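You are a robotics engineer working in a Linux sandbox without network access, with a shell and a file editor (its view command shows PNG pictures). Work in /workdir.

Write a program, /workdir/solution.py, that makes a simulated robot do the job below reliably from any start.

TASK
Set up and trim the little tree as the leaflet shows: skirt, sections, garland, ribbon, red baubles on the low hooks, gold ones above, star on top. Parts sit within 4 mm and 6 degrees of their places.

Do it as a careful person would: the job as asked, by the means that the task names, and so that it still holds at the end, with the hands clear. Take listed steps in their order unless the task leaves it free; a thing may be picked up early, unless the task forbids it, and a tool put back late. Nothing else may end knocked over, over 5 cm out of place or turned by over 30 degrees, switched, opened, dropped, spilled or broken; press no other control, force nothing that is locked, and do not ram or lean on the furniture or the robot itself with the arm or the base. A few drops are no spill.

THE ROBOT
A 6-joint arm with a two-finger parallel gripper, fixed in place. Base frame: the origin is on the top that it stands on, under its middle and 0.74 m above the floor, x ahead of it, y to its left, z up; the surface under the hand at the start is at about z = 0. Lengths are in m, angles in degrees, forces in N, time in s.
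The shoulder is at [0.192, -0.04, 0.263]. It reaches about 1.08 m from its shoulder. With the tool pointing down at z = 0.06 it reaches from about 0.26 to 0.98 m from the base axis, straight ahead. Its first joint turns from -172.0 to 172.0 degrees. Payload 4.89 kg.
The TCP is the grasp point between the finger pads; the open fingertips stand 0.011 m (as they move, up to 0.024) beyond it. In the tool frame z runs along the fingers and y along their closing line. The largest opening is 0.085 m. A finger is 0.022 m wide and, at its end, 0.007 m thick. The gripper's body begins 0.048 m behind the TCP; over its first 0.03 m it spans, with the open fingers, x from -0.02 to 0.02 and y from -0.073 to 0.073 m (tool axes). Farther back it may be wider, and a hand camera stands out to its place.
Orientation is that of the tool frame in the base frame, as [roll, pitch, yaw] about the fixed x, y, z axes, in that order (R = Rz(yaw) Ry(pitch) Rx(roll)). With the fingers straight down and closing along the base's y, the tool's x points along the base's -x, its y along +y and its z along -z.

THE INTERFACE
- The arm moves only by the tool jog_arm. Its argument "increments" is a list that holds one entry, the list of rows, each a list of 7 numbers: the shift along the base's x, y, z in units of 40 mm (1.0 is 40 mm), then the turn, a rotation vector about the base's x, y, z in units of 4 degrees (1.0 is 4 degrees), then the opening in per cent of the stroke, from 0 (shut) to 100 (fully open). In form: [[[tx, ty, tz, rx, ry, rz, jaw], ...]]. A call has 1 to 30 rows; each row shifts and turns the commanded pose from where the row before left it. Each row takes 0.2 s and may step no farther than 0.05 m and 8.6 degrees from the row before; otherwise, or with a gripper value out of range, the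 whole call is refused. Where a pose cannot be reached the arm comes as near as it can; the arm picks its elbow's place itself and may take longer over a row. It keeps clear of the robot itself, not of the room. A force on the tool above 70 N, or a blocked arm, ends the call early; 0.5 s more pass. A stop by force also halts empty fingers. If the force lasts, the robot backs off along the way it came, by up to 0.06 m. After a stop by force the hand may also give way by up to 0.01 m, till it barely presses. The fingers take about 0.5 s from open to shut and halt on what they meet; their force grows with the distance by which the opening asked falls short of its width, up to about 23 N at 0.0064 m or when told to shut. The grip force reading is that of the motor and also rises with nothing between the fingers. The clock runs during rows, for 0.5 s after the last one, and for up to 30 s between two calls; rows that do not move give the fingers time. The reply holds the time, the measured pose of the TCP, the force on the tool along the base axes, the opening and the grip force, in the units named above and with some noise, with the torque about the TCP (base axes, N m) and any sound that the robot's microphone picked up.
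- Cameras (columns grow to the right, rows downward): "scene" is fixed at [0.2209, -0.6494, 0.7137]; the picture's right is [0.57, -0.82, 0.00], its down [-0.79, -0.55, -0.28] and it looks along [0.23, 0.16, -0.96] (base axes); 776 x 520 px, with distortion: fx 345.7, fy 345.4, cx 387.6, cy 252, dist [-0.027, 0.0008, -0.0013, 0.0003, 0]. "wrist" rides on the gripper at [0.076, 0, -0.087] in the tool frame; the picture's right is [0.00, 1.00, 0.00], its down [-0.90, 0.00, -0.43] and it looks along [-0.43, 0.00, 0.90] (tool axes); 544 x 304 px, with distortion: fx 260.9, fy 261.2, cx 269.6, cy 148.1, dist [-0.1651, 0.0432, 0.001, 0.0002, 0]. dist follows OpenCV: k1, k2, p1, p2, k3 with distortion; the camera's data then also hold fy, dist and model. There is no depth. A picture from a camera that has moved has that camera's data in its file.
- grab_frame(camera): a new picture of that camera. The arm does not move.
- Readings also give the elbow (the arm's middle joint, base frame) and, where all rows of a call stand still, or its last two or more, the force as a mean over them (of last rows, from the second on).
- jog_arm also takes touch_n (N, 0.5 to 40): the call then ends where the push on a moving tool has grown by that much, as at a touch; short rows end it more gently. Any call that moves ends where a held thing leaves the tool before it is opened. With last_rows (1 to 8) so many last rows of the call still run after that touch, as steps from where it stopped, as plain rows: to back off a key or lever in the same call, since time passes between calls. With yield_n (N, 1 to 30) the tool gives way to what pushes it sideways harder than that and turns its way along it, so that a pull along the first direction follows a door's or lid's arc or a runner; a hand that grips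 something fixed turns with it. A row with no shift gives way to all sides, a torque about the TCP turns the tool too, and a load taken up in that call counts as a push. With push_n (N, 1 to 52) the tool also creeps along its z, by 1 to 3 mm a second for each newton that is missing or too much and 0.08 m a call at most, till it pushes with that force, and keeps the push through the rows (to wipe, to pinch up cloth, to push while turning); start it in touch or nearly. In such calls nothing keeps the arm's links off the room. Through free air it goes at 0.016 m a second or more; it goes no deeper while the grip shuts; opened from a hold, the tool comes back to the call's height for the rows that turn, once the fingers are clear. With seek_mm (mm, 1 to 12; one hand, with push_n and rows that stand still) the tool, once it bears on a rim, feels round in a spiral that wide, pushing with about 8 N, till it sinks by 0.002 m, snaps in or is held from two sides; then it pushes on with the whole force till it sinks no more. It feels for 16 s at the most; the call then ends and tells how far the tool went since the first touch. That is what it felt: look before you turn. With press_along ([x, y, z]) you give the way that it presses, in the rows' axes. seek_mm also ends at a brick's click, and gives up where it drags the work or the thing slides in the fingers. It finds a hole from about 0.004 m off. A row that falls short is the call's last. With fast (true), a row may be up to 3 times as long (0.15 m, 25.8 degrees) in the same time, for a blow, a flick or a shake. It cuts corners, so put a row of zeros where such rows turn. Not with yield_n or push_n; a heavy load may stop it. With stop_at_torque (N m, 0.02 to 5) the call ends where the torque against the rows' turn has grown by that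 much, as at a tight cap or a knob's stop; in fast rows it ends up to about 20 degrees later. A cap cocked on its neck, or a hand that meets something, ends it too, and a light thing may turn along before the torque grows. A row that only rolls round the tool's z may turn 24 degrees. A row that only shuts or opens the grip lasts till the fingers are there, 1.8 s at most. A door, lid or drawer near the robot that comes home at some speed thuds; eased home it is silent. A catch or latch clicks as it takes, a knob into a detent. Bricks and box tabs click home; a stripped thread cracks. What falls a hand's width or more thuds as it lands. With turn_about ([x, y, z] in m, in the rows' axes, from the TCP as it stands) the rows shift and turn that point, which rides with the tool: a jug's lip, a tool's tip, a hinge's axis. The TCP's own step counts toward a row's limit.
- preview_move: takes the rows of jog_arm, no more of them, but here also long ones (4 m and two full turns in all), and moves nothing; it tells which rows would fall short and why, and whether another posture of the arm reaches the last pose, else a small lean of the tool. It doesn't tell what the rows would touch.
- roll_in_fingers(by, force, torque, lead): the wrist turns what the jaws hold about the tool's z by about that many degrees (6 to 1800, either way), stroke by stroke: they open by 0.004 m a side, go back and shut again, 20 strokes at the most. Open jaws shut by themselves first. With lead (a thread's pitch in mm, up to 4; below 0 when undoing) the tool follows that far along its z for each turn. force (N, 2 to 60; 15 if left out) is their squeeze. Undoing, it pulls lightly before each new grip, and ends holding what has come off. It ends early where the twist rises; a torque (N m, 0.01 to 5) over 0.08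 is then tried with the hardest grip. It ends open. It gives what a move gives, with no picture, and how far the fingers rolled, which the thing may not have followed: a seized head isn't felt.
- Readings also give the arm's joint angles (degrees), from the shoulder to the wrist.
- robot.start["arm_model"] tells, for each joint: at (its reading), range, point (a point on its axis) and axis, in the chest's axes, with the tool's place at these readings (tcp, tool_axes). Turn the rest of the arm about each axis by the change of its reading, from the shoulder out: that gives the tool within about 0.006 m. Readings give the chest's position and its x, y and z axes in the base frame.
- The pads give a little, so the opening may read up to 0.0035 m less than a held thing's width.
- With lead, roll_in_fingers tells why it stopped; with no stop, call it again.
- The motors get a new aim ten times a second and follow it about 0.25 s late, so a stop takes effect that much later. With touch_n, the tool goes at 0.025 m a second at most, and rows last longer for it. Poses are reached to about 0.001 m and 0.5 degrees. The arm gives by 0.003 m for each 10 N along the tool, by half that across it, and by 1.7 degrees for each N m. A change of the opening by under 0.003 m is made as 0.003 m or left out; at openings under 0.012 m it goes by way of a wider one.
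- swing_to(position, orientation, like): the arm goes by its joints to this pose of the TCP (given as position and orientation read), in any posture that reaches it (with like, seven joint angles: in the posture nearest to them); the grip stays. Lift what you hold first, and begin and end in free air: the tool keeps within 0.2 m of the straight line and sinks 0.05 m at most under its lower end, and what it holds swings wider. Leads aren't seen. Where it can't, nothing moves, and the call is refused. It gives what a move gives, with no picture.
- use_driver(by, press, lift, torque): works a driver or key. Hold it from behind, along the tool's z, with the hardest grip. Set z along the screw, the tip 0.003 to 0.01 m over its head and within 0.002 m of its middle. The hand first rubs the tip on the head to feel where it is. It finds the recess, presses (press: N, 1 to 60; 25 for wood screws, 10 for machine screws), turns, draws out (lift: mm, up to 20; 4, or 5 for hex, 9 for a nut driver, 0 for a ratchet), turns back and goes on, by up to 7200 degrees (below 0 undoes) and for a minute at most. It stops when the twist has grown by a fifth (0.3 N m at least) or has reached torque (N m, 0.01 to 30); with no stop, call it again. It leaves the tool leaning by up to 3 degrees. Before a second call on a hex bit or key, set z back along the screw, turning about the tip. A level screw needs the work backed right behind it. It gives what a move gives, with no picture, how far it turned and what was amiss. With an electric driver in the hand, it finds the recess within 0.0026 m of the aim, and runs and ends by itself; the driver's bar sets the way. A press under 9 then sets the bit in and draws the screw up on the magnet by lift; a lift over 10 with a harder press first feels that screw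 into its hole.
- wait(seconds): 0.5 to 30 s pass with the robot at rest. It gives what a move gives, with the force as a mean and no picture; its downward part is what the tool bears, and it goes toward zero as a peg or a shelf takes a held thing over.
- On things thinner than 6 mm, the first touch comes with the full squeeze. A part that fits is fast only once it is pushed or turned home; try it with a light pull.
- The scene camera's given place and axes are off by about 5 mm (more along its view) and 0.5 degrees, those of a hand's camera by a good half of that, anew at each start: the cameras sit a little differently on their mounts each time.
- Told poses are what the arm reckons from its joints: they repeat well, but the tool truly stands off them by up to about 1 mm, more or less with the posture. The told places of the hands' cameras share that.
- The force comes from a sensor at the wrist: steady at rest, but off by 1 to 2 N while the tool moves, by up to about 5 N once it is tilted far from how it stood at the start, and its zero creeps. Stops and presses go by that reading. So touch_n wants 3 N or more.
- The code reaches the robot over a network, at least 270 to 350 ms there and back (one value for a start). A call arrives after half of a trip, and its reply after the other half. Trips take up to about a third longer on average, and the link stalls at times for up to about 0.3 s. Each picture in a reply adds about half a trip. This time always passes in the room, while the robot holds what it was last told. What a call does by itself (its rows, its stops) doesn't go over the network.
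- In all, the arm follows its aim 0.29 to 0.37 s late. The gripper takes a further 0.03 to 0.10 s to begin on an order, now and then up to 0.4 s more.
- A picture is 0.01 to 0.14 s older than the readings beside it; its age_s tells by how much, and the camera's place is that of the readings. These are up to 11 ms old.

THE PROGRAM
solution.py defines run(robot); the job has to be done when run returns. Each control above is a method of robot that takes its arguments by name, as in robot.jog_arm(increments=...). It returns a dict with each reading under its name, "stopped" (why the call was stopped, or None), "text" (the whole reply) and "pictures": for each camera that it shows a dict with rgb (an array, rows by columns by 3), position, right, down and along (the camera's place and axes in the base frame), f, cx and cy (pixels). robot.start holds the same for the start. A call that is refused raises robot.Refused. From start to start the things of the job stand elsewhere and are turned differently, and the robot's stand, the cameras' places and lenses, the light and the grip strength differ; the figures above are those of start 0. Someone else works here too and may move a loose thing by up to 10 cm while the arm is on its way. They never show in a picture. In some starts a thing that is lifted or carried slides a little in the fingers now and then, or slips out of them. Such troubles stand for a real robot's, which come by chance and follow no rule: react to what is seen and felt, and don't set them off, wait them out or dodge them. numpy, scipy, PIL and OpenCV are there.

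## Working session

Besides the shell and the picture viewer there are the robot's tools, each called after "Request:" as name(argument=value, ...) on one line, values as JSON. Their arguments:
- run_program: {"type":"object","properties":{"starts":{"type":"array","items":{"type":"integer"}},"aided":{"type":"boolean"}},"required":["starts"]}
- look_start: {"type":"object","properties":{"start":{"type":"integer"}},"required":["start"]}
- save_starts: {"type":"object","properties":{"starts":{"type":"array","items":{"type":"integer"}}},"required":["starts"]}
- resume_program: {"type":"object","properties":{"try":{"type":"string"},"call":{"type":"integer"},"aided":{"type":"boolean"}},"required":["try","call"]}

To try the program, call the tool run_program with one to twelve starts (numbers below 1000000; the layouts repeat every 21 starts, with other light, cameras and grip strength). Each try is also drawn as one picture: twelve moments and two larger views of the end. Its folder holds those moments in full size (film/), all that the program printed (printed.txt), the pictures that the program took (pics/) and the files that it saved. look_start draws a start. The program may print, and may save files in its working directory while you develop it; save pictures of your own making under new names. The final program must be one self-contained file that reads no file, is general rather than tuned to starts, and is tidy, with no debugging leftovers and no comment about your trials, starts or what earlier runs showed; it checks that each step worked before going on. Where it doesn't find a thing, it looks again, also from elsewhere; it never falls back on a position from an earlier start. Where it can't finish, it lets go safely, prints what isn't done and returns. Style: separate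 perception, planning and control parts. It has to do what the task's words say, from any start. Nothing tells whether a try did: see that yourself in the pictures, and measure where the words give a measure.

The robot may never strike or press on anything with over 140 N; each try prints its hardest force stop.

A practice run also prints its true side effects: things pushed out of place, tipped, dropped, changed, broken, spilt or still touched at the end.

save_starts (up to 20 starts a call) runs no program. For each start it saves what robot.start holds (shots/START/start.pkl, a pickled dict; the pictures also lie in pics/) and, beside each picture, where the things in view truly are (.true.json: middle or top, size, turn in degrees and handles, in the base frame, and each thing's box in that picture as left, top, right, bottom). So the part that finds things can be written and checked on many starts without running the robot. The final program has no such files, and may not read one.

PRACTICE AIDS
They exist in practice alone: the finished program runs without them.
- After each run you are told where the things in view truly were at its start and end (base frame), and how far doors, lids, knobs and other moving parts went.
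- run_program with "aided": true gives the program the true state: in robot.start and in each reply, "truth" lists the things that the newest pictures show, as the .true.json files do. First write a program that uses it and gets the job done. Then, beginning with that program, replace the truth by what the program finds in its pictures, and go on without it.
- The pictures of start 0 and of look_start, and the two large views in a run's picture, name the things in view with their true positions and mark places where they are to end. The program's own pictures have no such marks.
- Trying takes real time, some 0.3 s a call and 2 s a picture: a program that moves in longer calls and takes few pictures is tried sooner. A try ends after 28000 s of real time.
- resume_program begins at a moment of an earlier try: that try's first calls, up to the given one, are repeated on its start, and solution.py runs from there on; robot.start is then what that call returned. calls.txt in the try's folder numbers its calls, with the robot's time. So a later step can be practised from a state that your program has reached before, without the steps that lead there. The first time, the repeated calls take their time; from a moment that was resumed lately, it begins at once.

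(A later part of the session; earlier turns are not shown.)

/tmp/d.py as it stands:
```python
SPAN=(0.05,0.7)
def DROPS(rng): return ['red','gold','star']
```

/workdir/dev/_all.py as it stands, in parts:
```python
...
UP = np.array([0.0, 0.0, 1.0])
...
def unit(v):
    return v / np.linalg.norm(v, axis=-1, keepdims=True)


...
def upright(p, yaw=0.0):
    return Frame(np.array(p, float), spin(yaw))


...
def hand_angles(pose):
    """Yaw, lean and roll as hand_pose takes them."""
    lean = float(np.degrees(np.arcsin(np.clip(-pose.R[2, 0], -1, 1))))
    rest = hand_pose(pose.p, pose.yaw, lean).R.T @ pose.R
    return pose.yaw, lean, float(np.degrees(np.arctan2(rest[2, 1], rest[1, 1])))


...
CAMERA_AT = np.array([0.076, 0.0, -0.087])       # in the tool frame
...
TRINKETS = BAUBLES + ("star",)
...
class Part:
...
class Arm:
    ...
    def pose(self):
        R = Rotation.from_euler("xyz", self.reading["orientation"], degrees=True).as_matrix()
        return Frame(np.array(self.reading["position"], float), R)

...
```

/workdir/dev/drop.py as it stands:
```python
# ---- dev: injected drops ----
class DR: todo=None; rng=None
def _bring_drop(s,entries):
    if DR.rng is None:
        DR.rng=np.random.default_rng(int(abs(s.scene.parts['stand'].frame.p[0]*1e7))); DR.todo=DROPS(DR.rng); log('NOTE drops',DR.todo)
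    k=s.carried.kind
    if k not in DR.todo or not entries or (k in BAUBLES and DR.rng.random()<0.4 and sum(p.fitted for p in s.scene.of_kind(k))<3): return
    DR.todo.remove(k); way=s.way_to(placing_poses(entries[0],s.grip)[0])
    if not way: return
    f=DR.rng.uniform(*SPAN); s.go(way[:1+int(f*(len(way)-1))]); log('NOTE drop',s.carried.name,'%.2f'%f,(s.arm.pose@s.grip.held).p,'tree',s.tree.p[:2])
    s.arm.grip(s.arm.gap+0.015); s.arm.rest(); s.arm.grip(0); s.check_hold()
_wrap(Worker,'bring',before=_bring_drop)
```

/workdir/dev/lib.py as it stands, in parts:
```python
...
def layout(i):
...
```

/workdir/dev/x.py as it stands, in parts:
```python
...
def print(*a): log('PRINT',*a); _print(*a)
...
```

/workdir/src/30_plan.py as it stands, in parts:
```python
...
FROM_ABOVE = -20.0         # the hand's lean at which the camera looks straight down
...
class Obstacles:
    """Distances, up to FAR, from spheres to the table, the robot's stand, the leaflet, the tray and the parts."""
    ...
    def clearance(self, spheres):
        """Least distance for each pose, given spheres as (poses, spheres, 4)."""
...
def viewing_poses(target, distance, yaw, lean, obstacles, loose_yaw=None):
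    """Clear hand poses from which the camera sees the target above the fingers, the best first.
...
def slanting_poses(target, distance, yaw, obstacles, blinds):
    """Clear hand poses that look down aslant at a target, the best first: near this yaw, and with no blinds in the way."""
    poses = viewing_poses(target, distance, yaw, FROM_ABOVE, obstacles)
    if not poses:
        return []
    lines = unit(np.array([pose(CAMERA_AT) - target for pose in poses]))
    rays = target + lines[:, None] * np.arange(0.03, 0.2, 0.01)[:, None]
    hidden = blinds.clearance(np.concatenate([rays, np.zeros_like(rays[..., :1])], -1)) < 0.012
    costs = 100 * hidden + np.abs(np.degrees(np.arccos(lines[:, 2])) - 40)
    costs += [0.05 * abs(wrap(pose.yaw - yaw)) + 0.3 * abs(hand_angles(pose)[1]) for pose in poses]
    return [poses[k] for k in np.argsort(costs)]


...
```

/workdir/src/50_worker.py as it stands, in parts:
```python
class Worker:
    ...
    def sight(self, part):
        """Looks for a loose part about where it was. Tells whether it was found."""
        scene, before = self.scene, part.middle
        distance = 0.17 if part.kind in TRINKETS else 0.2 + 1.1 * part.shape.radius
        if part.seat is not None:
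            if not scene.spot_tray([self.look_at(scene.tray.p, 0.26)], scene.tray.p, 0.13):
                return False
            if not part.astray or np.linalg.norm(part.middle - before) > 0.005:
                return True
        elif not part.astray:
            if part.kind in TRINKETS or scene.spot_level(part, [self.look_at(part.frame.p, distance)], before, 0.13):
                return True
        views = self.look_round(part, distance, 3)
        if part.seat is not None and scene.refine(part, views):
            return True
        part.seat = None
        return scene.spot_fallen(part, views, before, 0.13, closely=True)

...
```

```bash
cd /workdir; cat src/00_head.py src/10_geom.py; cat dev/lib.py; ls runs | tail -20
```

```text
"""Sets up and trims the little tree in the leaflet's order.

The file has four parts: the geometry of the robot and the kit, perception (wrist camera),
planning (reach and clearance) and control (the arm and the steps of the job).
Lengths are in metres and angles in degrees, in the base frame unless stated otherwise.
"""
from collections import Counter
from contextlib import suppress
from copy import copy
from dataclasses import dataclass, field, replace
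from functools import cache, reduce
from itertools import islice, product

import cv2
import numpy as np
from scipy import ndimage
from scipy.spatial.transform import Rotation, Slerp


# ======================================================================================
# Geometry
# ======================================================================================

UP = np.array([0.0, 0.0, 1.0])


def heading(angle):
    """Level unit vector(s) at this angle from the x axis."""
    a = np.radians(angle)
    return np.stack([np.cos(a), np.sin(a), np.zeros_like(a)], -1)


def bearing(v):
    return float(np.degrees(np.arctan2(v[1], v[0])))


def wrap(angle, period=360.0):
    return (angle + period / 2) % period - period / 2


def unit(v):
    return v / np.linalg.norm(v, axis=-1, keepdims=True)


def spin(angle):
    """Rotation about the vertical."""
    return np.column_stack([heading(angle), heading(angle + 90), UP])


def turn(vector):
    """Rotation given as a vector in degrees."""
    return Rotation.from_rotvec(vector, degrees=True).as_matrix()


@dataclass(frozen=True)
class Frame:
    """A rigid placement. A part's frame has its origin at its foot and z along its axis."""
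    p: np.ndarray
    R: np.ndarray = field(default_factory=lambda: np.eye(3))

    def __call__(self, points):
        return np.asarray(points, float) @ self.R.T + self.p

    def __matmul__(self, other):
        return Frame(self(other.p), self.R @ other.R)

    def inverse(self):
        return Frame(-self.R.T @ self.p, self.R.T)

    def shifted(self, by):
        return Frame(self.p + by, self.R)

    def raised(self, by):
        return self.shifted(by * UP)

    def backed(self, by):
        return self.shifted(-by * self.R[:, 2])

    @property
    def yaw(self):
        return bearing(self.R[:, 0])

    @property
    def tilt(self):
        return float(np.degrees(np.arccos(np.clip(self.R[2, 2], -1, 1))))

    @property
    def on_table(self):
        return self.tilt < 0.1 and abs(self.p[2]) < 2e-4


def upright(p, yaw=0.0):
    return Frame(np.array(p, float), spin(yaw))


def turned(R):
    return Frame(np.zeros(3), R)


def stacked(frames):
    return np.array([f.p for f in frames]), np.array([f.R for f in frames])


def all_round(count):
    """Directions spread evenly over the sphere."""
    k = np.arange(count)
    z = 1 - (2 * k + 1) / count
    return np.sqrt(1 - z * z)[:, None] * heading(137.5 * k) + z[:, None] * UP


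def hand_turns(yaw, lean, roll):
    return Rotation.from_euler("ZYX", np.stack([yaw, lean, roll + 180.0], -1), degrees=True).as_matrix()


def hand_pose(p, yaw, lean=0.0, roll=0.0):
    """The hand with its camera towards yaw. It leans to the camera's side if lean > 0; roll is about its x."""
    return Frame(np.array(p, float), hand_turns(yaw, lean, roll))


def hand_angles(pose):
    """Yaw, lean and roll as hand_pose takes them."""
    lean = float(np.degrees(np.arcsin(np.clip(-pose.R[2, 0], -1, 1))))
    rest = hand_pose(pose.p, pose.yaw, lean).R.T @ pose.R
    return pose.yaw, lean, float(np.degrees(np.arctan2(rest[2, 1], rest[1, 1])))


# --- The robot ---

SHOULDER = np.array([0.06, 0.0, 0.263])          # on the first joint's axis
UPPER_ARM, FOREARM, WRIST_OFFSET, WRIST_LINK, TOOL_LENGTH = 0.425, 0.392, 0.134, 0.1, 0.242
JOINT_LOW = np.array([-150.0, -90.0, 14.0, -60.0, 22.0, -171.0])
JOINT_HIGH = np.array([60.0, 105.0, 158.0, 265.0, 158.0, 171.0])
MAST = np.array([-0.0875, -0.1667])
STROKE, EMPTY_GAP = 0.085, 0.0008
CAMERA_AT = np.array([0.076, 0.0, -0.087])       # in the tool frame
CAMERA_LOOKS = np.array([-0.43, 0.0, 0.903])
CAMERA_SLANT = 25.5
WORK_LOW, WORK_HIGH = np.array([-0.1, -1.15]), np.array([0.7, 0.25])     # the part of the table top that is searched


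def fingertip(gap):
    """How far the fingertips stand beyond the TCP at this opening."""
    return float(np.sqrt(0.057 ** 2 - (gap / 2 - 0.0052) ** 2) - 0.0327)


def finger_blocks(gap):
    """The corners, in the tool frame, of blocks that cover what the wrist camera sees of the fingers."""
    g, tip = gap / 2, fingertip(gap)
    pad = [(x, g + y, tip - z) for x in (-0.011, 0.011) for y, z in ((0, 0), (0.007, 0), (0, 0.038), (0.014, 0.038), (0.013, 0.012))]
    knuckle = [(x, g + y, tip - z) for x in (-0.019, 0.019) for y, z in ((0.001, 0.038), (0.013, 0.036), (0.001, 0.052), (0.013, 0.052))]
    knuckle += [(x, y, -0.062) for x in (-0.019, 0.019) for y in (0.007, 0.02)]
    lever = [(x, y, z) for x in (-0.014, 0.014) for y, z in ((g + 0.007, tip - 0.037), (g + 0.029, tip - 0.041), (0.07, -0.066 - 0.25 * g), (g + 0.007, -0.07))]
    return [np.array(block) * [1, side, 1] for block in (pad, knuckle, lever) for side in (-1, 1)]


# --- The kit ---

@dataclass(frozen=True)
class Kind:
    """outline: strokes (r0, z0, r1, z1, half thickness) revolved about the part's axis."""
    outline: tuple
    seat: float = 0.0          # height of its foot on the finished tree
    sleeve: float = 0.0        # how far it slides on to the part below
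    middle: float = 0.0        # height of its middle
    period: float = 0.0        # the turn about its axis after which it looks the same; 0 if round
    hook: float = 0.0          # radius of the hooks' notches

    @property
    def radius(self):
        return max(max(r0, r1) + thick for r0, _, r1, _, thick in self.outline)


KINDS = {
    "stand": Kind(((0.048, 0.004, 0.015, 0.018, 0.004), (0, 0.02, 0, 0.06, 0.0095), (0, 0.06, 0, 0.088, 0.0063))),
    "skirt": Kind(((0.082, 0.002, 0.018, 0.024, 0.003), (0.014, 0.026, 0.014, 0.041, 0.003)), 0.001, 0.07, 0.012),
    "large": Kind(((0.012, 0.045, 0.104, 0.008, 0.007), (0, 0.005, 0, 0.064, 0.0097),
                   (0, 0.06, 0, 0.092, 0.0063)), 0.0705, 0.025, 0.02, 90.0, 0.120),
    "garland": Kind(((0.064, 0.005, 0.064, 0.005, 0.005),), 0.104, 0.0, 0.005),
    "middle": Kind(((0.012, 0.039, 0.079, 0.008, 0.007), (0, 0.005, 0, 0.058, 0.0097),
                    (0, 0.06, 0, 0.086, 0.0063)), 0.1447, 0.025, 0.02, 90.0, 0.095),
    "ribbon": Kind(((0.050, 0.001, 0.044, 0.017, 0.0015),), 0.174, 0.0, 0.009),
    "small": Kind(((0.008, 0.05, 0.052, 0.008, 0.007), (0, 0.005, 0, 0.099, 0.005)), 0.2125, 0.025, 0.02, 360 / 13),
    "red": Kind(((0, 0.014, 0, 0.014, 0.014),), middle=0.014, period=180.0),
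    "gold": Kind(((0, 0.014, 0, 0.014, 0.014),), middle=0.014, period=180.0),
    "star": Kind(((0, 0.009, 0, 0.02, 0.009), (0, 0.03, 0, 0.06, 0.006)), 0.294, 0.022, 0.048, 180.0),
}
SECTIONS, RINGS, BAUBLES = ("large", "middle", "small"), ("garland", "ribbon"), ("red", "gold")
TRINKETS = BAUBLES + ("star",)
TIER = {"red": "large", "gold": "middle"}
HOOK_NOTCH_Z, HOOK_TIP_OUT, HOOK_TIP_Z = 0.0042, 0.014, 0.0145
BALL_RADIUS, LOOP_Z, LOOP_RADIUS = 0.014, 0.044, 0.011
RIBBON_SLOPE = 22.0
RIBBON_INVERTED = Frame(0.018 * UP, turn([180, 0, 0]))
RING_RIM = {"garland": (0.069, 0.003), "ribbon": (0.0489, 0.007)}      # radius and height at which a fingertip can push it
STAR_CENTRE, STAR_RADIUS = 0.048, 0.030
STAR_LYING = Frame(np.array([0.0, 0.0, 0.009]), turn([94, 0, 0]))
TRAY_HALF = np.array([0.12, 0.048, 0.005])
POCKETS = [np.array([x, y, 0.006]) for y in (-0.023, 0.023) for x in (-0.092, -0.046, 0.0, 0.046)]      # red, then gold
TRAY_STAR = np.array([0.096, 0.0, 0.010])
LEAFLET_WIDTH, LEAFLET_HEIGHT, LEAFLET_LEAN = 0.42, 0.31, 30.0


@dataclass(eq=False)
class Part:
    name: str
    kind: str
    frame: Frame = None        # None while it is not known where it is
    seat: Frame = None         # its place in the tray's frame, while it is there
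    hook: int = None           # the hook that it hangs on
    fitted: bool = False
    astray: bool = False       # it may be some way off its frame, and lie in any way

    @property
    def shape(self):
        return KINDS[self.kind]

    @property
    def middle(self):
        return self.frame(self.shape.middle * UP)


def free_pockets(baubles):
    return [pocket for pocket in POCKETS if not any(np.allclose(part.seat.p, pocket) for part in baubles)]


@cache
def part_extras(kind):
    """Spheres round those features of a part that are not round about its axis."""
    shape = KINDS[kind]
    if shape.hook:
        wire = ((shape.hook - 0.008, 0.008), (shape.hook, HOOK_NOTCH_Z), (shape.hook + 0.011, 0.011))
        return [(*(r * heading(a) + z * UP), 0.003) for a in (0, 90, 180, 270) for r, z in wire]
    if kind in BAUBLES:
        return [(LOOP_RADIUS * np.cos(a), 0, LOOP_Z + LOOP_RADIUS * np.sin(a), 0.002) for a in np.arange(8) * np.pi / 4]
    if kind == "star":
        return [(r * np.sin(a), 0, STAR_CENTRE + r * np.cos(a), thick)
                for a in np.arange(5) * 2 * np.pi / 5 for r, thick in ((0.028, 0.002), (0.017, 0.005))]
    return []


@cache
def part_spheres(kind):
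    """Spheres in a part's own frame that cover it."""
    spheres = []
    for (r0, z0, r1, z1, thick), t in product(KINDS[kind].outline, (0.0, 0.5, 1.0)):
        r, z = r0 + t * (r1 - r0), z0 + t * (z1 - z0)
        spheres += [(*(r * heading(a) + z * UP), thick) for a in np.linspace(0, 360, 1 + int(r * 200), False)]
    return np.array(spheres + part_extras(kind))


class Relief:
    """The height of whatever is uppermost on the table."""
    CELL = 0.003

    def __init__(self, parts, tray):
        axes = [np.arange(low, high, self.CELL) for low, high in zip(WORK_LOW, WORK_HIGH)]
        points = np.stack(np.meshgrid(*axes, 0.0, indexing="ij"), -1)[:, :, 0]
        self.top = np.zeros(points.shape[:2])
        if tray is not None:
            self.top[np.all(np.abs(tray.inverse()(points)) < TRAY_HALF, -1)] = 2 * TRAY_HALF[2]
        for part in parts:
            r = np.linalg.norm((points - part.frame.p)[..., :2], axis=-1)
            for r0, z0, r1, z1, thick in part.shape.outline:
                t = np.clip((r - r0) / (r1 - r0), 0, 1) if r1 != r0 else 1.0
                height = (part.frame.p[2] + z0 + t * (z1 - z0) + thick) * (np.abs(r - r0 - t * (r1 - r0)) < thick + 0.002)
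                self.top = np.maximum(self.top, height)

    def __call__(self, points):
        cells = np.clip(np.round((points[..., :2] - WORK_LOW) / self.CELL).astype(int), 0, np.subtract(self.top.shape, 1))
        return self.top[cells[..., 0], cells[..., 1]]
import glob
_src=''.join(open(f).read() for f in sorted(glob.glob('/workdir/src/*.py')))
exec(compile(_src,'/workdir/dev/_all.py','exec'))
open('/workdir/dev/_all.py','w').write(_src)
np.set_printoptions(precision=4,suppress=True,linewidth=200)
import json,pickle
from scipy import optimize
def truth_parts(T):
    P={}; n={'red':0,'gold':0}
    for t in T:
        nm=t['name']
        if 'holder' in nm: continue
        k=[k for k in ('stand','skirt','large','middle','small','garland','ribbon','star','red','gold') if k in nm.split()][0]
        c=np.array(t['centre']); kind=k
        z={'large':0.0465,'middle':0.0435,'small':0.0495,'garland':0.005}.get(k,t['size'][2]/2)
        if k in n: n[k]+=1; k=k+' '+str(n[k])
        P[k]=Part(k,kind,upright(c-z*UP,t['yaw']))
    return P
def layout(i):
    T=json.load(open(f'/workdir/shots/{i}/pics/000_scene.true.json'))['things']
    P=truth_parts(T); s=P['star'].frame
    tray=upright(s.p-s.R@TRAY_STAR,s.yaw)
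    P={k:v for k,v in P.items() if v.kind not in BAUBLES}
    for kind in BAUBLES:
        for j,seat in enumerate(POCKETS[4*(kind=='gold'):][:4]):
            nm=f'{kind} {j+1}'; P[nm]=Part(nm,kind,tray@upright(seat))
    return P,tray
023_start31
023_start32
023_start33
023_start36
024_start19
024_start22
024_start27
024_start28
025_start14
025_start19
025_start26
025_start27
025_start7
025_start9
026_start9
027_start9
028_start30
028_start35
028_start37
028_start38
```

```bash
cd /workdir; cat > /tmp/t1.py <<'E'
exec(open('/workdir/dev/lib.py').read())
P,tray=layout(9)
for tgt in ([0.4,-0.5,0.014],P['red 1'].middle):
  for d in (0.17,0.18,0.19,0.2,0.21,0.22):
    part=Part('x','red',upright(np.array(tgt)-0.014*UP))
    ob=Obstacles(list(P.values())+[part],tray)
    ps=viewing_poses(np.array(tgt),d,0,FROM_ABOVE,ob)
    print(tgt,d,len(ps), sorted(set(round(hand_angles(p)[1]) for p in ps)))
E
python3 /tmp/t1.py
```

```text
[0.4, -0.5, 0.014] 0.17 45 [-50, -40, -30, -20]
[0.4, -0.5, 0.014] 0.18 90 [-50, -40, -30, -20, 40, 50]
[0.4, -0.5, 0.014] 0.19 214 [-60, -50, -40, -30, -20, -10, 0, 10, 20, 30, 40, 50]
[0.4, -0.5, 0.014] 0.2 218 [-60, -50, -40, -30, -20, -10, 0, 10, 20, 30, 40, 50]
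[0.4, -0.5, 0.014] 0.21 223 [-60, -50, -40, -30, -20, -10, 0, 10, 20, 30, 40, 50]
[0.4, -0.5, 0.014] 0.22 226 [-60, -50, -40, -30, -20, -10, 0, 10, 20, 30, 40, 50]
[ 0.2095 -0.3596  0.02  ] 0.17 13 [-50, -40, -30]
[ 0.2095 -0.3596  0.02  ] 0.18 44 [-60, -50, -40, -30, -20, 40, 50]
[ 0.2095 -0.3596  0.02  ] 0.19 167 [-60, -50, -40, -30, -20, -10, 0, 10, 20, 30, 40, 50]
[ 0.2095 -0.3596  0.02  ] 0.2 174 [-60, -50, -40, -30, -20, -10, 0, 10, 20, 30, 40, 50]
[ 0.2095 -0.3596  0.02  ] 0.21 175 [-60, -50, -40, -30, -20, -10, 0, 10, 20, 30, 40, 50]
[ 0.2095 -0.3596  0.02  ] 0.22 177 [-60, -50, -40, -30, -20, -10, 0, 10, 20, 30, 40, 50]
```

```bash
cd /workdir; python3 - <<'E'
import re
p='src/30_plan.py'; s=open(p).read()
s=s.replace('''    poses = viewing_poses(target, distance, yaw, FROM_ABOVE, obstacles)
    if not poses:
        return []
    lines = unit(np.array([pose(CAMERA_AT) - target for pose in poses]))
    rays = target + lines[:, None] * np.arange(0.03, 0.2, 0.01)[:, None]
    hidden = blinds.clearance(np.concatenate([rays, np.zeros_like(rays[..., :1])], -1)) < 0.012
    costs = 100 * hidden + np.abs(np.degrees(np.arccos(lines[:, 2])) - 40)
''','''    poses = [pose for further in (0.0, 0.05) for pose in viewing_poses(target, distance + further, yaw, FROM_ABOVE, obstacles)]
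    if not poses:
        return []
    lines = np.array([pose(CAMERA_AT) - target for pose in poses])
    rays = target + unit(lines)[:, None] * np.arange(0.03, 0.2, 0.01)[:, None]
    hidden = blinds.clearance(np.concatenate([rays, np.zeros_like(rays[..., :1])], -1)) < 0.012
    costs = 100 * hidden + np.abs(np.degrees(np.arccos(unit(lines)[:, 2])) - 40) + 600 * np.linalg.norm(lines, axis=1)
''')
open(p,'w').write(s)
p='src/50_worker.py'; s=open(p).read()
s=s.replace("distance = 0.17 if part.kind in TRINKETS","distance = 0.19 if part.kind in TRINKETS")
open(p,'w').write(s)
E
dev/mk.sh dev/x.py dev/drop.py /tmp/d.py; cat src/20_view.py src/22_outlines.py
```

```text
# ======================================================================================
# Perception
# ======================================================================================

DARK, LIGHT, RED, GOLD = range(4)        # the colour cues of a picture


@dataclass
class Camera:
    """What is known of the wrist camera beyond its data: how it sits on its mount, and its colour cast."""
    mount: Frame = Frame(np.zeros(3))
    white: np.ndarray = None


@dataclass(frozen=True)
class Outline:
    """Points of a thing, in its own frame, at which pictures show an edge or a wire."""
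    points: np.ndarray
    tangents: np.ndarray
    inward: np.ndarray     # towards the coloured side; zero where that is on the tangent's left
    blunt: np.ndarray      # sine of half the angle between the faces that meet there
    radius: np.ndarray     # of the rounded body about the point
    cue: np.ndarray
    wire: np.ndarray       # true where the body is seen as one thin line

    def __add__(self, other):
        return Outline(*map(np.concatenate, zip(vars(self).values(), vars(other).values())))

    def __getitem__(self, which):
        return Outline(*(column[which] for column in vars(self).values()))

    def moved(self, frame):
        return replace(self, points=frame(self.points), tangents=self.tangents @ frame.R.T, inward=self.inward @ frame.R.T)


def edge(points, tangents, cue, radius=0.0, inward=np.zeros(3), blunt=0.0, wire=False):
    points, tangents, inward = np.broadcast_arrays(np.asarray(points, float), unit(np.asarray(tangents, float)), inward)
    inward = unit(inward - np.sum(inward * tangents, 1, keepdims=True) * tangents) if inward.any() else inward
    return Outline(points, tangents, inward, *(np.full(len(points), v) for v in (blunt, radius, cue, wire)))


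def line(a, b, count, cue, **options):
    return edge(np.linspace(a, b, 2 * count + 1)[1::2], np.subtract(b, a), cue, **options)


def circle(r, z, count, cue, inward=(0.0, 0.0), **options):
    """A level circle; inward is given as radius and height."""
    around = np.linspace(0, 360, count, endpoint=False)
    return edge(r * heading(around) + z * UP, heading(around + 90), cue,
                inward=inward[0] * heading(around) + inward[1] * UP, **options)


def both_sides(outline):
    return outline + replace(outline, tangents=-outline.tangents)


def ball(centre, radius, count, cue):
    return edge([centre], all_round(count), cue, radius)


def around(outline, count):
    """An outline repeated evenly about the vertical."""
    return reduce(Outline.__add__, [outline.moved(turned(spin(360 * k / count))) for k in range(count)])


class View:
    """One picture of the wrist camera."""
    CONTRAST = 0.1         # of a cue across an edge that counts as seen

    def __init__(self, picture, hand, gap, camera):
        self.data, self.hand, self.gap, self.camera = picture, hand, gap, camera
        self.told = Frame(np.array(picture["position"], float),
                          np.column_stack([picture[axis] for axis in ("right", "down", "along")]))
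        self.rgb = cv2.GaussianBlur(picture["rgb"].astype(np.float32), (0, 0), 0.6)
        if camera.white is None:
            camera.white = self.table_colour()
        r, g, b = np.moveaxis(self.rgb / camera.white.astype(np.float32), 2, 0)
        light = 0.5 * np.log(r + 60)
        gold = 1.4 * (np.minimum(1.5 * g - 0.5 * r, 2.2 * r - 1.2 * g) - b - 3) / (g + b + 45)
        self.cues = np.stack([-light, light, (r - g) / (r + g + 30), np.maximum(gold, -0.05)])
        self.cues[:, self.finger_mask(gap)] = np.nan

    @property
    def eye(self):
        return self.told @ self.camera.mount

    def table_colour(self):
        """The hue of the pale, unclipped pixels, most of which show the table."""
        pixels = self.rgb.reshape(-1, 3)
        pale = pixels[(pixels.min(1) > 0.6 * pixels.max(1)) & (pixels.max(1) < 248) & (pixels.min(1) > 90)]
        return np.median(pale / pale.mean(1, keepdims=True), 0) if len(pale) > 500 else np.ones(3)

    def finger_mask(self, gap):
        mask = np.zeros(self.rgb.shape[:2], np.uint8)
        for corners in finger_blocks(gap):
            points = (self.eye.inverse() @ self.hand)(corners)
            cv2.fillConvexPoly(mask, cv2.convexHull(np.round(self.pixels(points)).astype(np.int32)), 1)
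        return cv2.dilate(mask, np.ones((3, 3), np.uint8)) > 0

    def without(self, parts):
        """The same view with the balls of these baubles blanked out."""
        mask = np.zeros(self.rgb.shape[:2], np.uint8)
        for part in parts:
            points = self.eye.inverse()(part.middle + (BALL_RADIUS + 0.002) * all_round(60))
            if points[:, 2].min() > 0.02:
                cv2.fillConvexPoly(mask, cv2.convexHull(np.round(self.pixels(points)).astype(np.int32)), 1)
        view = copy(self)
        view.cues = np.where(mask, np.nan, self.cues)
        return view

    def pixels(self, points):
        """Where points, given in the camera's frame, appear."""
        data = self.data
        k1, k2, p1, p2, k3 = data.get("dist", np.zeros(5))
        depth = np.maximum(points[..., 2], 1e-3)
        x, y = points[..., 0] / depth, points[..., 1] / depth
        r2 = np.minimum(x * x + y * y, 3.0)
        scale = 1 + r2 * (k1 + r2 * (k2 + r2 * k3))
        u = x * scale + 2 * p1 * x * y + p2 * (r2 + 2 * x * x)
        v = y * scale + 2 * p2 * x * y + p1 * (r2 + 2 * y * y)
        return np.stack([data["f"] * u + data["cx"], data.get("fy", data["f"]) * v + data["cy"]], -1)

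    def rays(self, pixels):
        """The directions, in the base frame, in which these pixels look."""
        points = np.column_stack([np.zeros((len(pixels), 2)), np.ones(len(pixels))])
        for _ in range(20):
            points[:, :2] += (pixels - self.pixels(points)) / self.data["f"]
        return unit(points) @ self.eye.R.T

    def sample(self, cue, pixels):
        """Cue values at these pixels; NaN outside the picture and on the fingers."""
        where = [np.broadcast_to(cue, pixels.shape[:-1]), pixels[..., 1], pixels[..., 0]]
        return ndimage.map_coordinates(self.cues, where, order=1, cval=np.nan)

    def contour(self, outline, p, R):
        """For placements in the camera's frame: the contour's points, their pixels, and the outward pixels per metre."""
        back = np.swapaxes(R, -1, -2)
        points = outline.points @ back + p[..., None, :]
        out = np.cross(outline.tangents @ back, points)
        out /= np.linalg.norm(out, axis=-1, keepdims=True) + 1e-12
        facing = np.sum(out * (outline.inward @ back), -1)
        out[facing > 0] *= -1
        points = points + out * np.where(outline.wire, 0, outline.radius)[:, None]
        pixels = self.pixels(points)
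        outward = (self.pixels(points + 1e-4 * out) - pixels) / 1e-4 + 1e-9
        pixels[np.abs(facing) < outline.blunt] = -1e4
        return points, pixels, outward

    def contrast(self, outline, pixels, outward, span, shifts=np.zeros(1)):
        """How well the picture shows each point, compared across span pixels, at these shifts outwards."""
        normals = unit(outward)[..., None, :]
        centres = pixels[..., None, :] + shifts[:, None] * normals
        half_width = (np.linalg.norm(outward, axis=-1) * outline.radius * outline.wire)[..., None]
        across = (half_width + np.asarray(span)[..., None])[..., None] * normals
        inner, outer = (self.sample(outline.cue[:, None], centres + side * across) for side in (-1, 1))
        if not outline.wire.any():
            return inner - outer
        ridge = self.sample(outline.cue[:, None], centres) - np.maximum(inner, outer)
        return np.where(outline.wire[:, None], ridge / np.clip(half_width / 2.5, 0.3, 1), inner - outer)

    def scores(self, outline, p, R, slack):
        """For many placements that may be off by slack: the summed likeness of the points in view, and their number."""
        eye = self.eye
        _, pixels, outward = self.contour(outline, (p - eye.p) @ eye.R, eye.R.T @ R)
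        contrast = self.contrast(outline, pixels, outward, 1.5 + slack * np.linalg.norm(outward, axis=-1))[..., 0]
        return np.nansum(np.clip(contrast / (2 * self.CONTRAST), -0.5, 1), -1), np.isfinite(contrast).sum(-1)

    def edges(self, outline, frame, reach):
        """Seeks each point's edge across the contour of a thing placed in the camera's frame, within reach pixels."""
        points, pixels, outward = self.contour(outline, frame.p, frame.R)
        shifts = np.arange(-1.5 * reach - 1, 1.5 * reach + 1.1, 0.5)
        contrast = self.contrast(outline, pixels, outward, 1.5, shifts)
        in_view = np.isfinite(contrast[:, np.abs(shifts) <= 1.5]).all(1)
        before, peak, after = contrast[:, :-2], contrast[:, 1:-1], contrast[:, 2:]
        merit = np.where((peak > before) & (peak >= after), peak, 0) * np.exp(-0.5 * (shifts[1:-1] / reach) ** 2)
        best = np.arange(len(points)), merit.argmax(1)
        found = in_view & (merit[best] > 0)
        before, peak, after = before[best][found], peak[best][found], after[best][found]
        shift = shifts[1:-1][best[1]][found] + 0.25 * (after - before) / (2 * peak - before - after)
        normals = unit(outward[found])
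        return Edges(frame.inverse()(points[found]), pixels[found] + shift[:, None] * normals, normals,
                     np.tanh(np.maximum(peak / self.CONTRAST - 0.3, 0) / 1.5),
                     (np.eye(4)[outline.cue] * ~outline.wire[:, None])[found], int(in_view.sum()))


@dataclass(frozen=True)
class Edges:
    points: np.ndarray     # in the thing's frame
    pixels: np.ndarray     # where their edges were found
    normals: np.ndarray
    weights: np.ndarray
    bleeds: np.ndarray     # marks the cue whose bleeding across edges shifts them
    sought: int


def adjust(sightings, placements, doubt, reach, start=0.0):
    """Fits outlines to pictures.

    sightings are pairs of view and outline; placements(x) gives the frame of each in its camera.
    doubt tells how far each unknown may be from zero. Returns the unknowns, and for each sighting
    how many points were found in their places and how many were in view.
    """
    n, bleeding = len(doubt), 0.5
    x = np.append(start / doubt, np.zeros(4))

    def misses(x):
        return np.concatenate([np.sum((view.pixels(frame(e.points)) - e.pixels) * e.normals, 1) + e.bleeds @ x[n:] * bleeding
                               for (view, _), frame, e in zip(sightings, placements(x[:n] * doubt), edges)])

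    for reach in np.append(np.geomspace(max(reach, 1.5), 1.5, 4), 1.5):
        edges = [view.edges(outline, frame, reach) for (view, outline), frame in zip(sightings, placements(x[:n] * doubt))]
        miss, strength = misses(x), np.concatenate([e.weights for e in edges])
        slope = np.column_stack([(misses(x + 0.01 * axis) - miss) / 0.01 for axis in np.eye(len(x))])
        step = np.zeros(len(x))
        for scale in np.geomspace(reach, reach / 3, 5):
            weight = 2 * strength / (1 + ((miss + slope @ step) / scale) ** 2) ** 2
            normal = slope.T @ (weight[:, None] * slope) + np.eye(len(x))
            step = -np.linalg.solve(normal, slope.T @ (weight * miss) + x)
        x = x + step
    hits = np.split(strength * (np.abs(miss + slope @ step) < 1.2), np.cumsum([len(e.weights) for e in edges])[:-1])
    counts = np.array([(hit.sum(), e.sought) for hit, e in zip(hits, edges)])
    return x[:n] * doubt, counts


def nudge(x):
    """A small displacement: three shifts and three turns."""
    return Frame(np.array(x[:3], float), turn(x[3:]))


def hook_outline(shape):
    notch = np.array([shape.hook, 0, HOOK_NOTCH_Z])
    ends = notch + [-0.012, 0, 0.0042], np.array([shape.hook + HOOK_TIP_OUT, 0, HOOK_TIP_Z])
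    return line(ends[0], notch, 5, GOLD, radius=0.0013, wire=True) + line(notch, ends[1], 7, GOLD, radius=0.0013, wire=True)


def loop_outline():
    loop = circle(LOOP_RADIUS, 0.0, 32, GOLD, radius=0.0008, wire=True).moved(Frame(LOOP_Z * UP, turn([90, 0, 0])))
    return loop[loop.points[:, 2] > 0.035]


def star_outline():
    """Five points with a ridge on either face, on a sleeve."""
    tip, corner, bulge = np.array([STAR_RADIUS, 0, 0]), 0.0143 * heading(36.0), 0.006 * UP
    point = line(tip, corner, 4, GOLD, inward=-tip, blunt=0.45) + line(tip, bulge, 4, GOLD, inward=-tip, blunt=0.85)
    point += point.moved(turned(turn([180, 0, 0])))
    upright_star = Frame(STAR_CENTRE * UP, turn([0, -90, 0]) @ turn([90, 0, 0]))
    sleeve = both_sides(line(0.002 * UP, 0.021 * UP, 5, GOLD, radius=0.009)) + circle(0.009, 0.0, 16, GOLD, (-1, 1), blunt=0.707)
    return around(point, 5).moved(upright_star) + sleeve


def tray_sides():
    """The tray's four sides, each with its upper and lower edge."""
    corners = TRAY_HALF * np.array([(1, 1, 1), (-1, 1, 1), (-1, -1, 1), (1, -1, 1), (1, 1, 1)])
    sides = [line(a + level * UP, b + level * UP, int(np.linalg.norm(b - a) / 0.014), GOLD,
                  inward=-unit((a + b) * [1, 1, 0]) - np.sign(level) * UP, blunt=0.707)
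             for a, b in zip(corners, corners[1:]) for level in (-TRAY_HALF[2], TRAY_HALF[2])]
    return reduce(Outline.__add__, sides)


@cache
def outline_of(kind):
    """The outline by which a thing is measured."""
    if kind == "stand":
        return circle(0.0518, 0.005, 60, DARK, (-1, 0))
    if kind == "skirt":
        return (circle(0.064, 0.0115, 60, DARK, (-1, -0.3), blunt=0.2) + circle(0.0852, 0.003, 40, RED, (-1, 0.4), blunt=0.2)
                + circle(0.0115, 0.044, 20, DARK, (-1, 0)))
    if kind == "garland":
        return both_sides(circle(0.064, 0.005, 47, RED, radius=0.0043))
    if kind == "ribbon":
        return (circle(0.0507, 0.0003, 50, GOLD, (-0.37, 0.93), radius=0.0009)
                + circle(0.0441, 0.0174, 50, GOLD, (0.37, -0.93), radius=0.0009))
    if kind == "small":
        tip = np.array([0.0537, 0, 0.0095])
        return around(edge([tip], heading(np.array([55.0, 90, 125])), DARK, 0.0061)
                      + both_sides(line(tip, tip - [0.002, 0, 0], 2, DARK, radius=0.0044)), 13)
    if kind in SECTIONS:
        return around(hook_outline(KINDS[kind]), 4)
    if kind in BAUBLES:
        return ball_outline(kind) + loop_outline()
    return star_outline()


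def ball_outline(kind, count=40):
    return ball(BALL_RADIUS * UP, 0.97 * BALL_RADIUS, count, RED if kind == "red" else GOLD)


def tray_outline(baubles):
    """The tray with these baubles in their pockets and the other pockets empty."""
    empty = circle(0.0096, 0.0096 - POCKETS[0][2], 16, DARK, (-1, 0))
    return reduce(Outline.__add__, [empty.moved(Frame(pocket)) for pocket in free_pockets(baubles)]
                  + [bulk_of(part.kind).moved(part.seat) for part in baubles], tray_sides())


@cache
def bulk_of(kind):
    """A rougher outline by which a thing is sought."""
    if kind in SECTIONS:
        return circle({"large": 0.098, "middle": 0.074, "small": 0.047}[kind], 0.012, 37, DARK, (-1, 0))
    if kind == "garland":
        return circle(0.064, 0.005, 31, RED, radius=0.005, wire=True)
    if kind == "ribbon":
        return circle(0.048, 0.009, 31, GOLD, radius=0.006, wire=True)
    if kind in BAUBLES:
        return ball_outline(kind, 16)
    return (tray_sides() if kind == "tray" else outline_of(kind))[::2]
```

Request:
run_program(starts=[30,35,37,38], aided=true)

```text
start 30: the program ran to its end; ended at 1436 s after 739 calls; force stops 0; side effects: none; picture: runs/029_start30/film.png
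truly, at the start (base frame, m): little tree stand middle [0.292, -0.491, 0.047], turned 113.0 degrees; mini red bauble middle [0.21, -0.36, 0.034], turned 96.0 degrees; mini red bauble middle [0.206, -0.314, 0.034], turned 96.0 degrees; large tree section middle [0.297, -0.923, 0.047], turned 109.0 degrees; mini red bauble middle [0.201, -0.268, 0.034], turned 96.0 degrees; mini red bauble middle [0.196, -0.223, 0.034], turned 96.0 degrees; small tree section middle [0.449, -0.056, 0.05], turned 96.0 degrees; mini gold bauble middle [0.165, -0.365, 0.034], turned 96.0 degrees; mini gold bauble middle [0.16, -0.319, 0.034], turned 96.0 degrees; wired bead garland middle [0.222, -0.662, 0.005], turned 91.0 degrees; mini gold bauble middle [0.155, -0.273, 0.034], turned 96.0 degrees; mini gold bauble middle [0.15, -0.228, 0.034], turned 96.0 degrees; middle tree section middle [0.405, -0.272, 0.044], turned 86.0 degrees; wired ribbon hoop middle [0.187, -0.064, 0.009], turned 93.0 degrees; star topper middle [0.167, -0.175, 0.049], turned 96.0 degrees; little tree skirt middle [0.431, -0.671, 0.022], turned 89.0 degrees
truly, at the end (base frame, m): mini red bauble middle [0.405, -0.449, 0.051], turned 110.0 degrees; mini red bauble middle [0.251, -0.378, 0.051], turned 22.0 degrees; large tree section middle [0.292, -0.492, 0.117], turned 110.0 degrees; mini red bauble middle [0.179, -0.534, 0.051], turned -70.0 degrees; small tree section middle [0.292, -0.491, 0.262], turned 104.0 degrees; mini gold bauble middle [0.203, -0.524, 0.125], turned 107.0 degrees; mini gold bauble middle [0.259, -0.402, 0.125], turned -160.0 degrees; wired bead garland middle [0.293, -0.491, 0.109], turned -83.0 degrees; mini gold bauble middle [0.382, -0.458, 0.125], turned 111.0 degrees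; middle tree section middle [0.292, -0.491, 0.188], turned 110.0 degrees; wired ribbon hoop middle [0.292, -0.492, 0.184], turned 172.0 degrees; star topper middle [0.299, -0.22, 0.008], turned -130.0 degrees; little tree skirt middle [0.292, -0.492, 0.023], turned 94.0 degrees
Trouble: the red bauble 2 slipped out of the fingers.
Trouble: the gold bauble 1 slipped out of the fingers.
Trouble: the gold bauble 1 is not where it was.
Trouble: the star slipped out of the fingers.
Trouble: there is no way to grip the star.
Trouble: there is no way to grip the star.
Trouble: there is no way to grip the star.
Trouble: there is no way to grip the star.
Trouble: there is no way to grip the star.
Trouble: there is no way to grip the star.
Giving up: the same step keeps failing.
Not in place: star.

start 35: the program ran to its end; ended at 1032 s after 459 calls; force stops 0; side effects: none; picture: runs/029_start35/film.png
truly, at the start (base frame, m): little tree stand middle [0.287, -0.516, 0.047], turned 98.0 degrees; mini red bauble middle [0.261, -0.399, 0.034], turned 88.0 degrees; mini red bauble middle [0.262, -0.353, 0.034], turned 88.0 degrees; large tree section middle [0.341, -0.907, 0.047], turned 97.0 degrees; mini red bauble middle [0.264, -0.307, 0.034], turned 88.0 degrees; mini red bauble middle [0.265, -0.261, 0.034], turned 88.0 degrees; small tree section middle [0.46, -0.059, 0.05], turned 82.0 degrees; mini gold bauble middle [0.215, -0.398, 0.034], turned 88.0 degrees; mini gold bauble middle [0.216, -0.352, 0.034], turned 88.0 degrees; wired bead garland middle [0.224, -0.665, 0.005], turned 86.0 degrees; mini gold bauble middle [0.218, -0.306, 0.034], turned 88.0 degrees; mini gold bauble middle [0.219, -0.26, 0.034], turned 88.0 degrees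; middle tree section middle [0.425, -0.285, 0.044], turned 90.0 degrees; wired ribbon hoop middle [0.253, -0.069, 0.009], turned 72.0 degrees; star topper middle [0.244, -0.21, 0.049], turned 88.0 degrees; little tree skirt middle [0.453, -0.66, 0.022], turned 91.0 degrees
truly, at the end (base frame, m): little tree stand middle [0.269, -0.52, 0.047], turned 87.0 degrees; mini red bauble middle [0.261, -0.399, 0.034], turned 88.0 degrees; mini red bauble middle [0.347, -0.363, 0.01], turned 139.0 degrees; large tree section middle [0.321, -0.549, 0.075], turned 104.0 degrees; mini red bauble middle [0.264, -0.307, 0.034], turned 88.0 degrees; mini red bauble middle [0.265, -0.261, 0.034], turned 88.0 degrees; small tree section middle [0.361, -0.572, 0.212], turned 105.0 degrees; mini gold bauble middle [0.215, -0.398, 0.034], turned 88.0 degrees; mini gold bauble middle [0.216, -0.352, 0.034], turned 88.0 degrees; wired bead garland middle [0.36, -0.565, 0.056], turned -3.0 degrees; mini gold bauble middle [0.218, -0.306, 0.034], turned 88.0 degrees; mini gold bauble middle [0.219, -0.26, 0.034], turned 88.0 degrees; middle tree section middle [0.34, -0.56, 0.142], turned 129.0 degrees; wired ribbon hoop middle [0.363, -0.574, 0.13], turned 148.0 degrees; star topper middle [0.244, -0.211, 0.049], turned 88.0 degrees; little tree skirt middle [0.27, -0.519, 0.023], turned 87.0 degrees
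Trouble: the hand was held up on its way.
Trouble: the hand was held up on its way.
Trouble: the red bauble 2 slipped out of the fingers.
Trouble: there is no place to look from.
Trouble: the large section is not in its place.
Trouble: there is no way to grip the large section.
Trouble: the large section cannot be made out.
Trouble: the large section cannot be made out.
Trouble: the large section cannot be made out.
Trouble: there is no way to grip the large section.
Trouble: there is no way to grip the large section.
Giving up: the same step keeps failing.
Not in place: large section, red bauble 1, red bauble 2, red bauble 3, red bauble 4, gold bauble 1, gold bauble 2, gold bauble 3, gold bauble 4, star.

start 37: the program ran to its end; ended at 885 s after 424 calls; force stops 0; side effects: none; picture: runs/029_start37/film.png
truly, at the start (base frame, m): little tree stand middle [0.352, -0.475, 0.047], turned 102.0 degrees; mini red bauble middle [0.265, -0.349, 0.034], turned 107.0 degrees; mini red bauble middle [0.252, -0.305, 0.034], turned 107.0 degrees; large tree section middle [0.392, -0.902, 0.047], turned 95.0 degrees; mini red bauble middle [0.238, -0.261, 0.034], turned 107.0 degrees; mini red bauble middle [0.225, -0.217, 0.034], turned 107.0 degrees; small tree section middle [0.466, -0.041, 0.05], turned 90.0 degrees; mini gold bauble middle [0.221, -0.362, 0.034], turned 107.0 degrees; mini gold bauble middle [0.208, -0.318, 0.034], turned 107.0 degrees; wired bead garland middle [0.22, -0.649, 0.005], turned 87.0 degrees; mini gold bauble middle [0.194, -0.274, 0.034], turned 107.0 degrees; mini gold bauble middle [0.181, -0.23, 0.034], turned 107.0 degrees; middle tree section middle [0.425, -0.285, 0.044], turned 90.0 degrees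; wired ribbon hoop middle [0.302, -0.043, 0.009], turned 75.0 degrees; star topper middle [0.189, -0.176, 0.049], turned 107.0 degrees; little tree skirt middle [0.416, -0.661, 0.022], turned 79.0 degrees
truly, at the end (base frame, m): mini red bauble middle [0.43, -0.382, 0.051], turned 139.0 degrees; large tree section middle [0.352, -0.475, 0.117], turned 140.0 degrees; mini red bauble middle [0.038, -0.569, 0.013], turned 153.0 degrees; mini red bauble middle [0.225, -0.217, 0.034], turned 107.0 degrees; small tree section middle [0.352, -0.474, 0.262], turned 92.0 degrees; mini gold bauble middle [0.221, -0.363, 0.034], turned 107.0 degrees; mini gold bauble middle [0.208, -0.319, 0.034], turned 107.0 degrees; wired bead garland middle [0.351, -0.474, 0.11], turned 92.0 degrees; mini gold bauble middle [0.195, -0.275, 0.034], turned 107.0 degrees; mini gold bauble middle [0.181, -0.231, 0.034], turned 107.0 degrees; middle tree section middle [0.352, -0.474, 0.188], turned 50.0 degrees; wired ribbon hoop middle [0.351, -0.474, 0.184], turned 113.0 degrees; star topper middle [0.189, -0.176, 0.049], turned 107.0 degrees; little tree skirt middle [0.353, -0.475, 0.023], turned 83.0 degrees
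Trouble: the red bauble 3 slipped out of the fingers.
Trouble: the red bauble 3 cannot be made out.
Trouble: there is no way to grip the red bauble 3.
Trouble: there is no way to grip the red bauble 3.
Trouble: there is no way to grip the red bauble 3.
Trouble: there is no way to grip the red bauble 3.
Trouble: there is no way to grip the red bauble 3.
Trouble: there is no way to grip the red bauble 3.
Trouble: there is no way to grip the red bauble 3.
Trouble: there is no way to grip the red bauble 3.
Trouble: there is no way to grip the red bauble 3.
Trouble: there is no way to grip the red bauble 3.
Trouble: there is no way to grip the red bauble 3.
Trouble: there is no way to grip the red bauble 3.
Giving up: the same step keeps failing.
Not in place: red bauble 3, red bauble 4, gold bauble 1, gold bauble 2, gold bauble 3, gold bauble 4, star.

start 38: the program ran to its end; ended at 1247 s after 603 calls; force stops 0; side effects: none; picture: runs/029_start38/film.png
truly, at the start (base frame, m): little tree stand middle [0.375, -0.513, 0.047], turned 95.0 degrees; mini red bauble middle [0.256, -0.428, 0.034], turned 98.0 degrees; mini red bauble middle [0.249, -0.382, 0.034], turned 98.0 degrees; large tree section middle [0.32, -0.886, 0.047], turned 85.0 degrees; mini red bauble middle [0.243, -0.337, 0.034], turned 98.0 degrees; mini red bauble middle [0.237, -0.291, 0.034], turned 98.0 degrees; small tree section middle [0.473, -0.091, 0.05], turned 84.0 degrees; mini gold bauble middle [0.21, -0.434, 0.034], turned 98.0 degrees; mini gold bauble middle [0.204, -0.389, 0.034], turned 98.0 degrees; wired bead garland middle [0.225, -0.576, 0.005], turned 94.0 degrees; mini gold bauble middle [0.198, -0.343, 0.034], turned 98.0 degrees; mini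 gold bauble middle [0.191, -0.297, 0.034], turned 98.0 degrees; middle tree section middle [0.426, -0.321, 0.044], turned 93.0 degrees; wired ribbon hoop middle [0.203, -0.137, 0.009], turned 93.0 degrees; star topper middle [0.207, -0.245, 0.049], turned 98.0 degrees; little tree skirt middle [0.435, -0.675, 0.022], turned 90.0 degrees
truly, at the end (base frame, m): mini red bauble middle [0.255, -0.514, 0.051], turned 91.0 degrees; large tree section middle [0.376, -0.514, 0.117], turned 90.0 degrees; mini red bauble middle [0.375, -0.393, 0.051], turned 179.0 degrees; mini red bauble middle [0.496, -0.513, 0.051], turned 90.0 degrees; small tree section middle [0.376, -0.513, 0.262], turned 83.0 degrees; mini gold bauble middle [0.28, -0.514, 0.125], turned 91.0 degrees; mini gold bauble middle [0.471, -0.513, 0.125], turned 90.0 degrees; wired bead garland middle [0.376, -0.513, 0.11], turned 34.0 degrees; mini gold bauble middle [0.375, -0.418, 0.125], turned 178.0 degrees; middle tree section middle [0.376, -0.514, 0.188], turned 90.0 degrees; wired ribbon hoop middle [0.376, -0.513, 0.184], turned 127.0 degrees; star topper middle [0.375, -0.513, 0.333], turned -82.0 degrees; little tree skirt middle [0.375, -0.514, 0.023], turned 86.0 degrees
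Trouble: the red bauble 3 slipped out of the fingers.
Trouble: the gold bauble 3 slipped out of the fingers.
Trouble: the fingers missed the gold bauble 3.
Trouble: the star slipped out of the fingers.
The tree is set up and trimmed.
```

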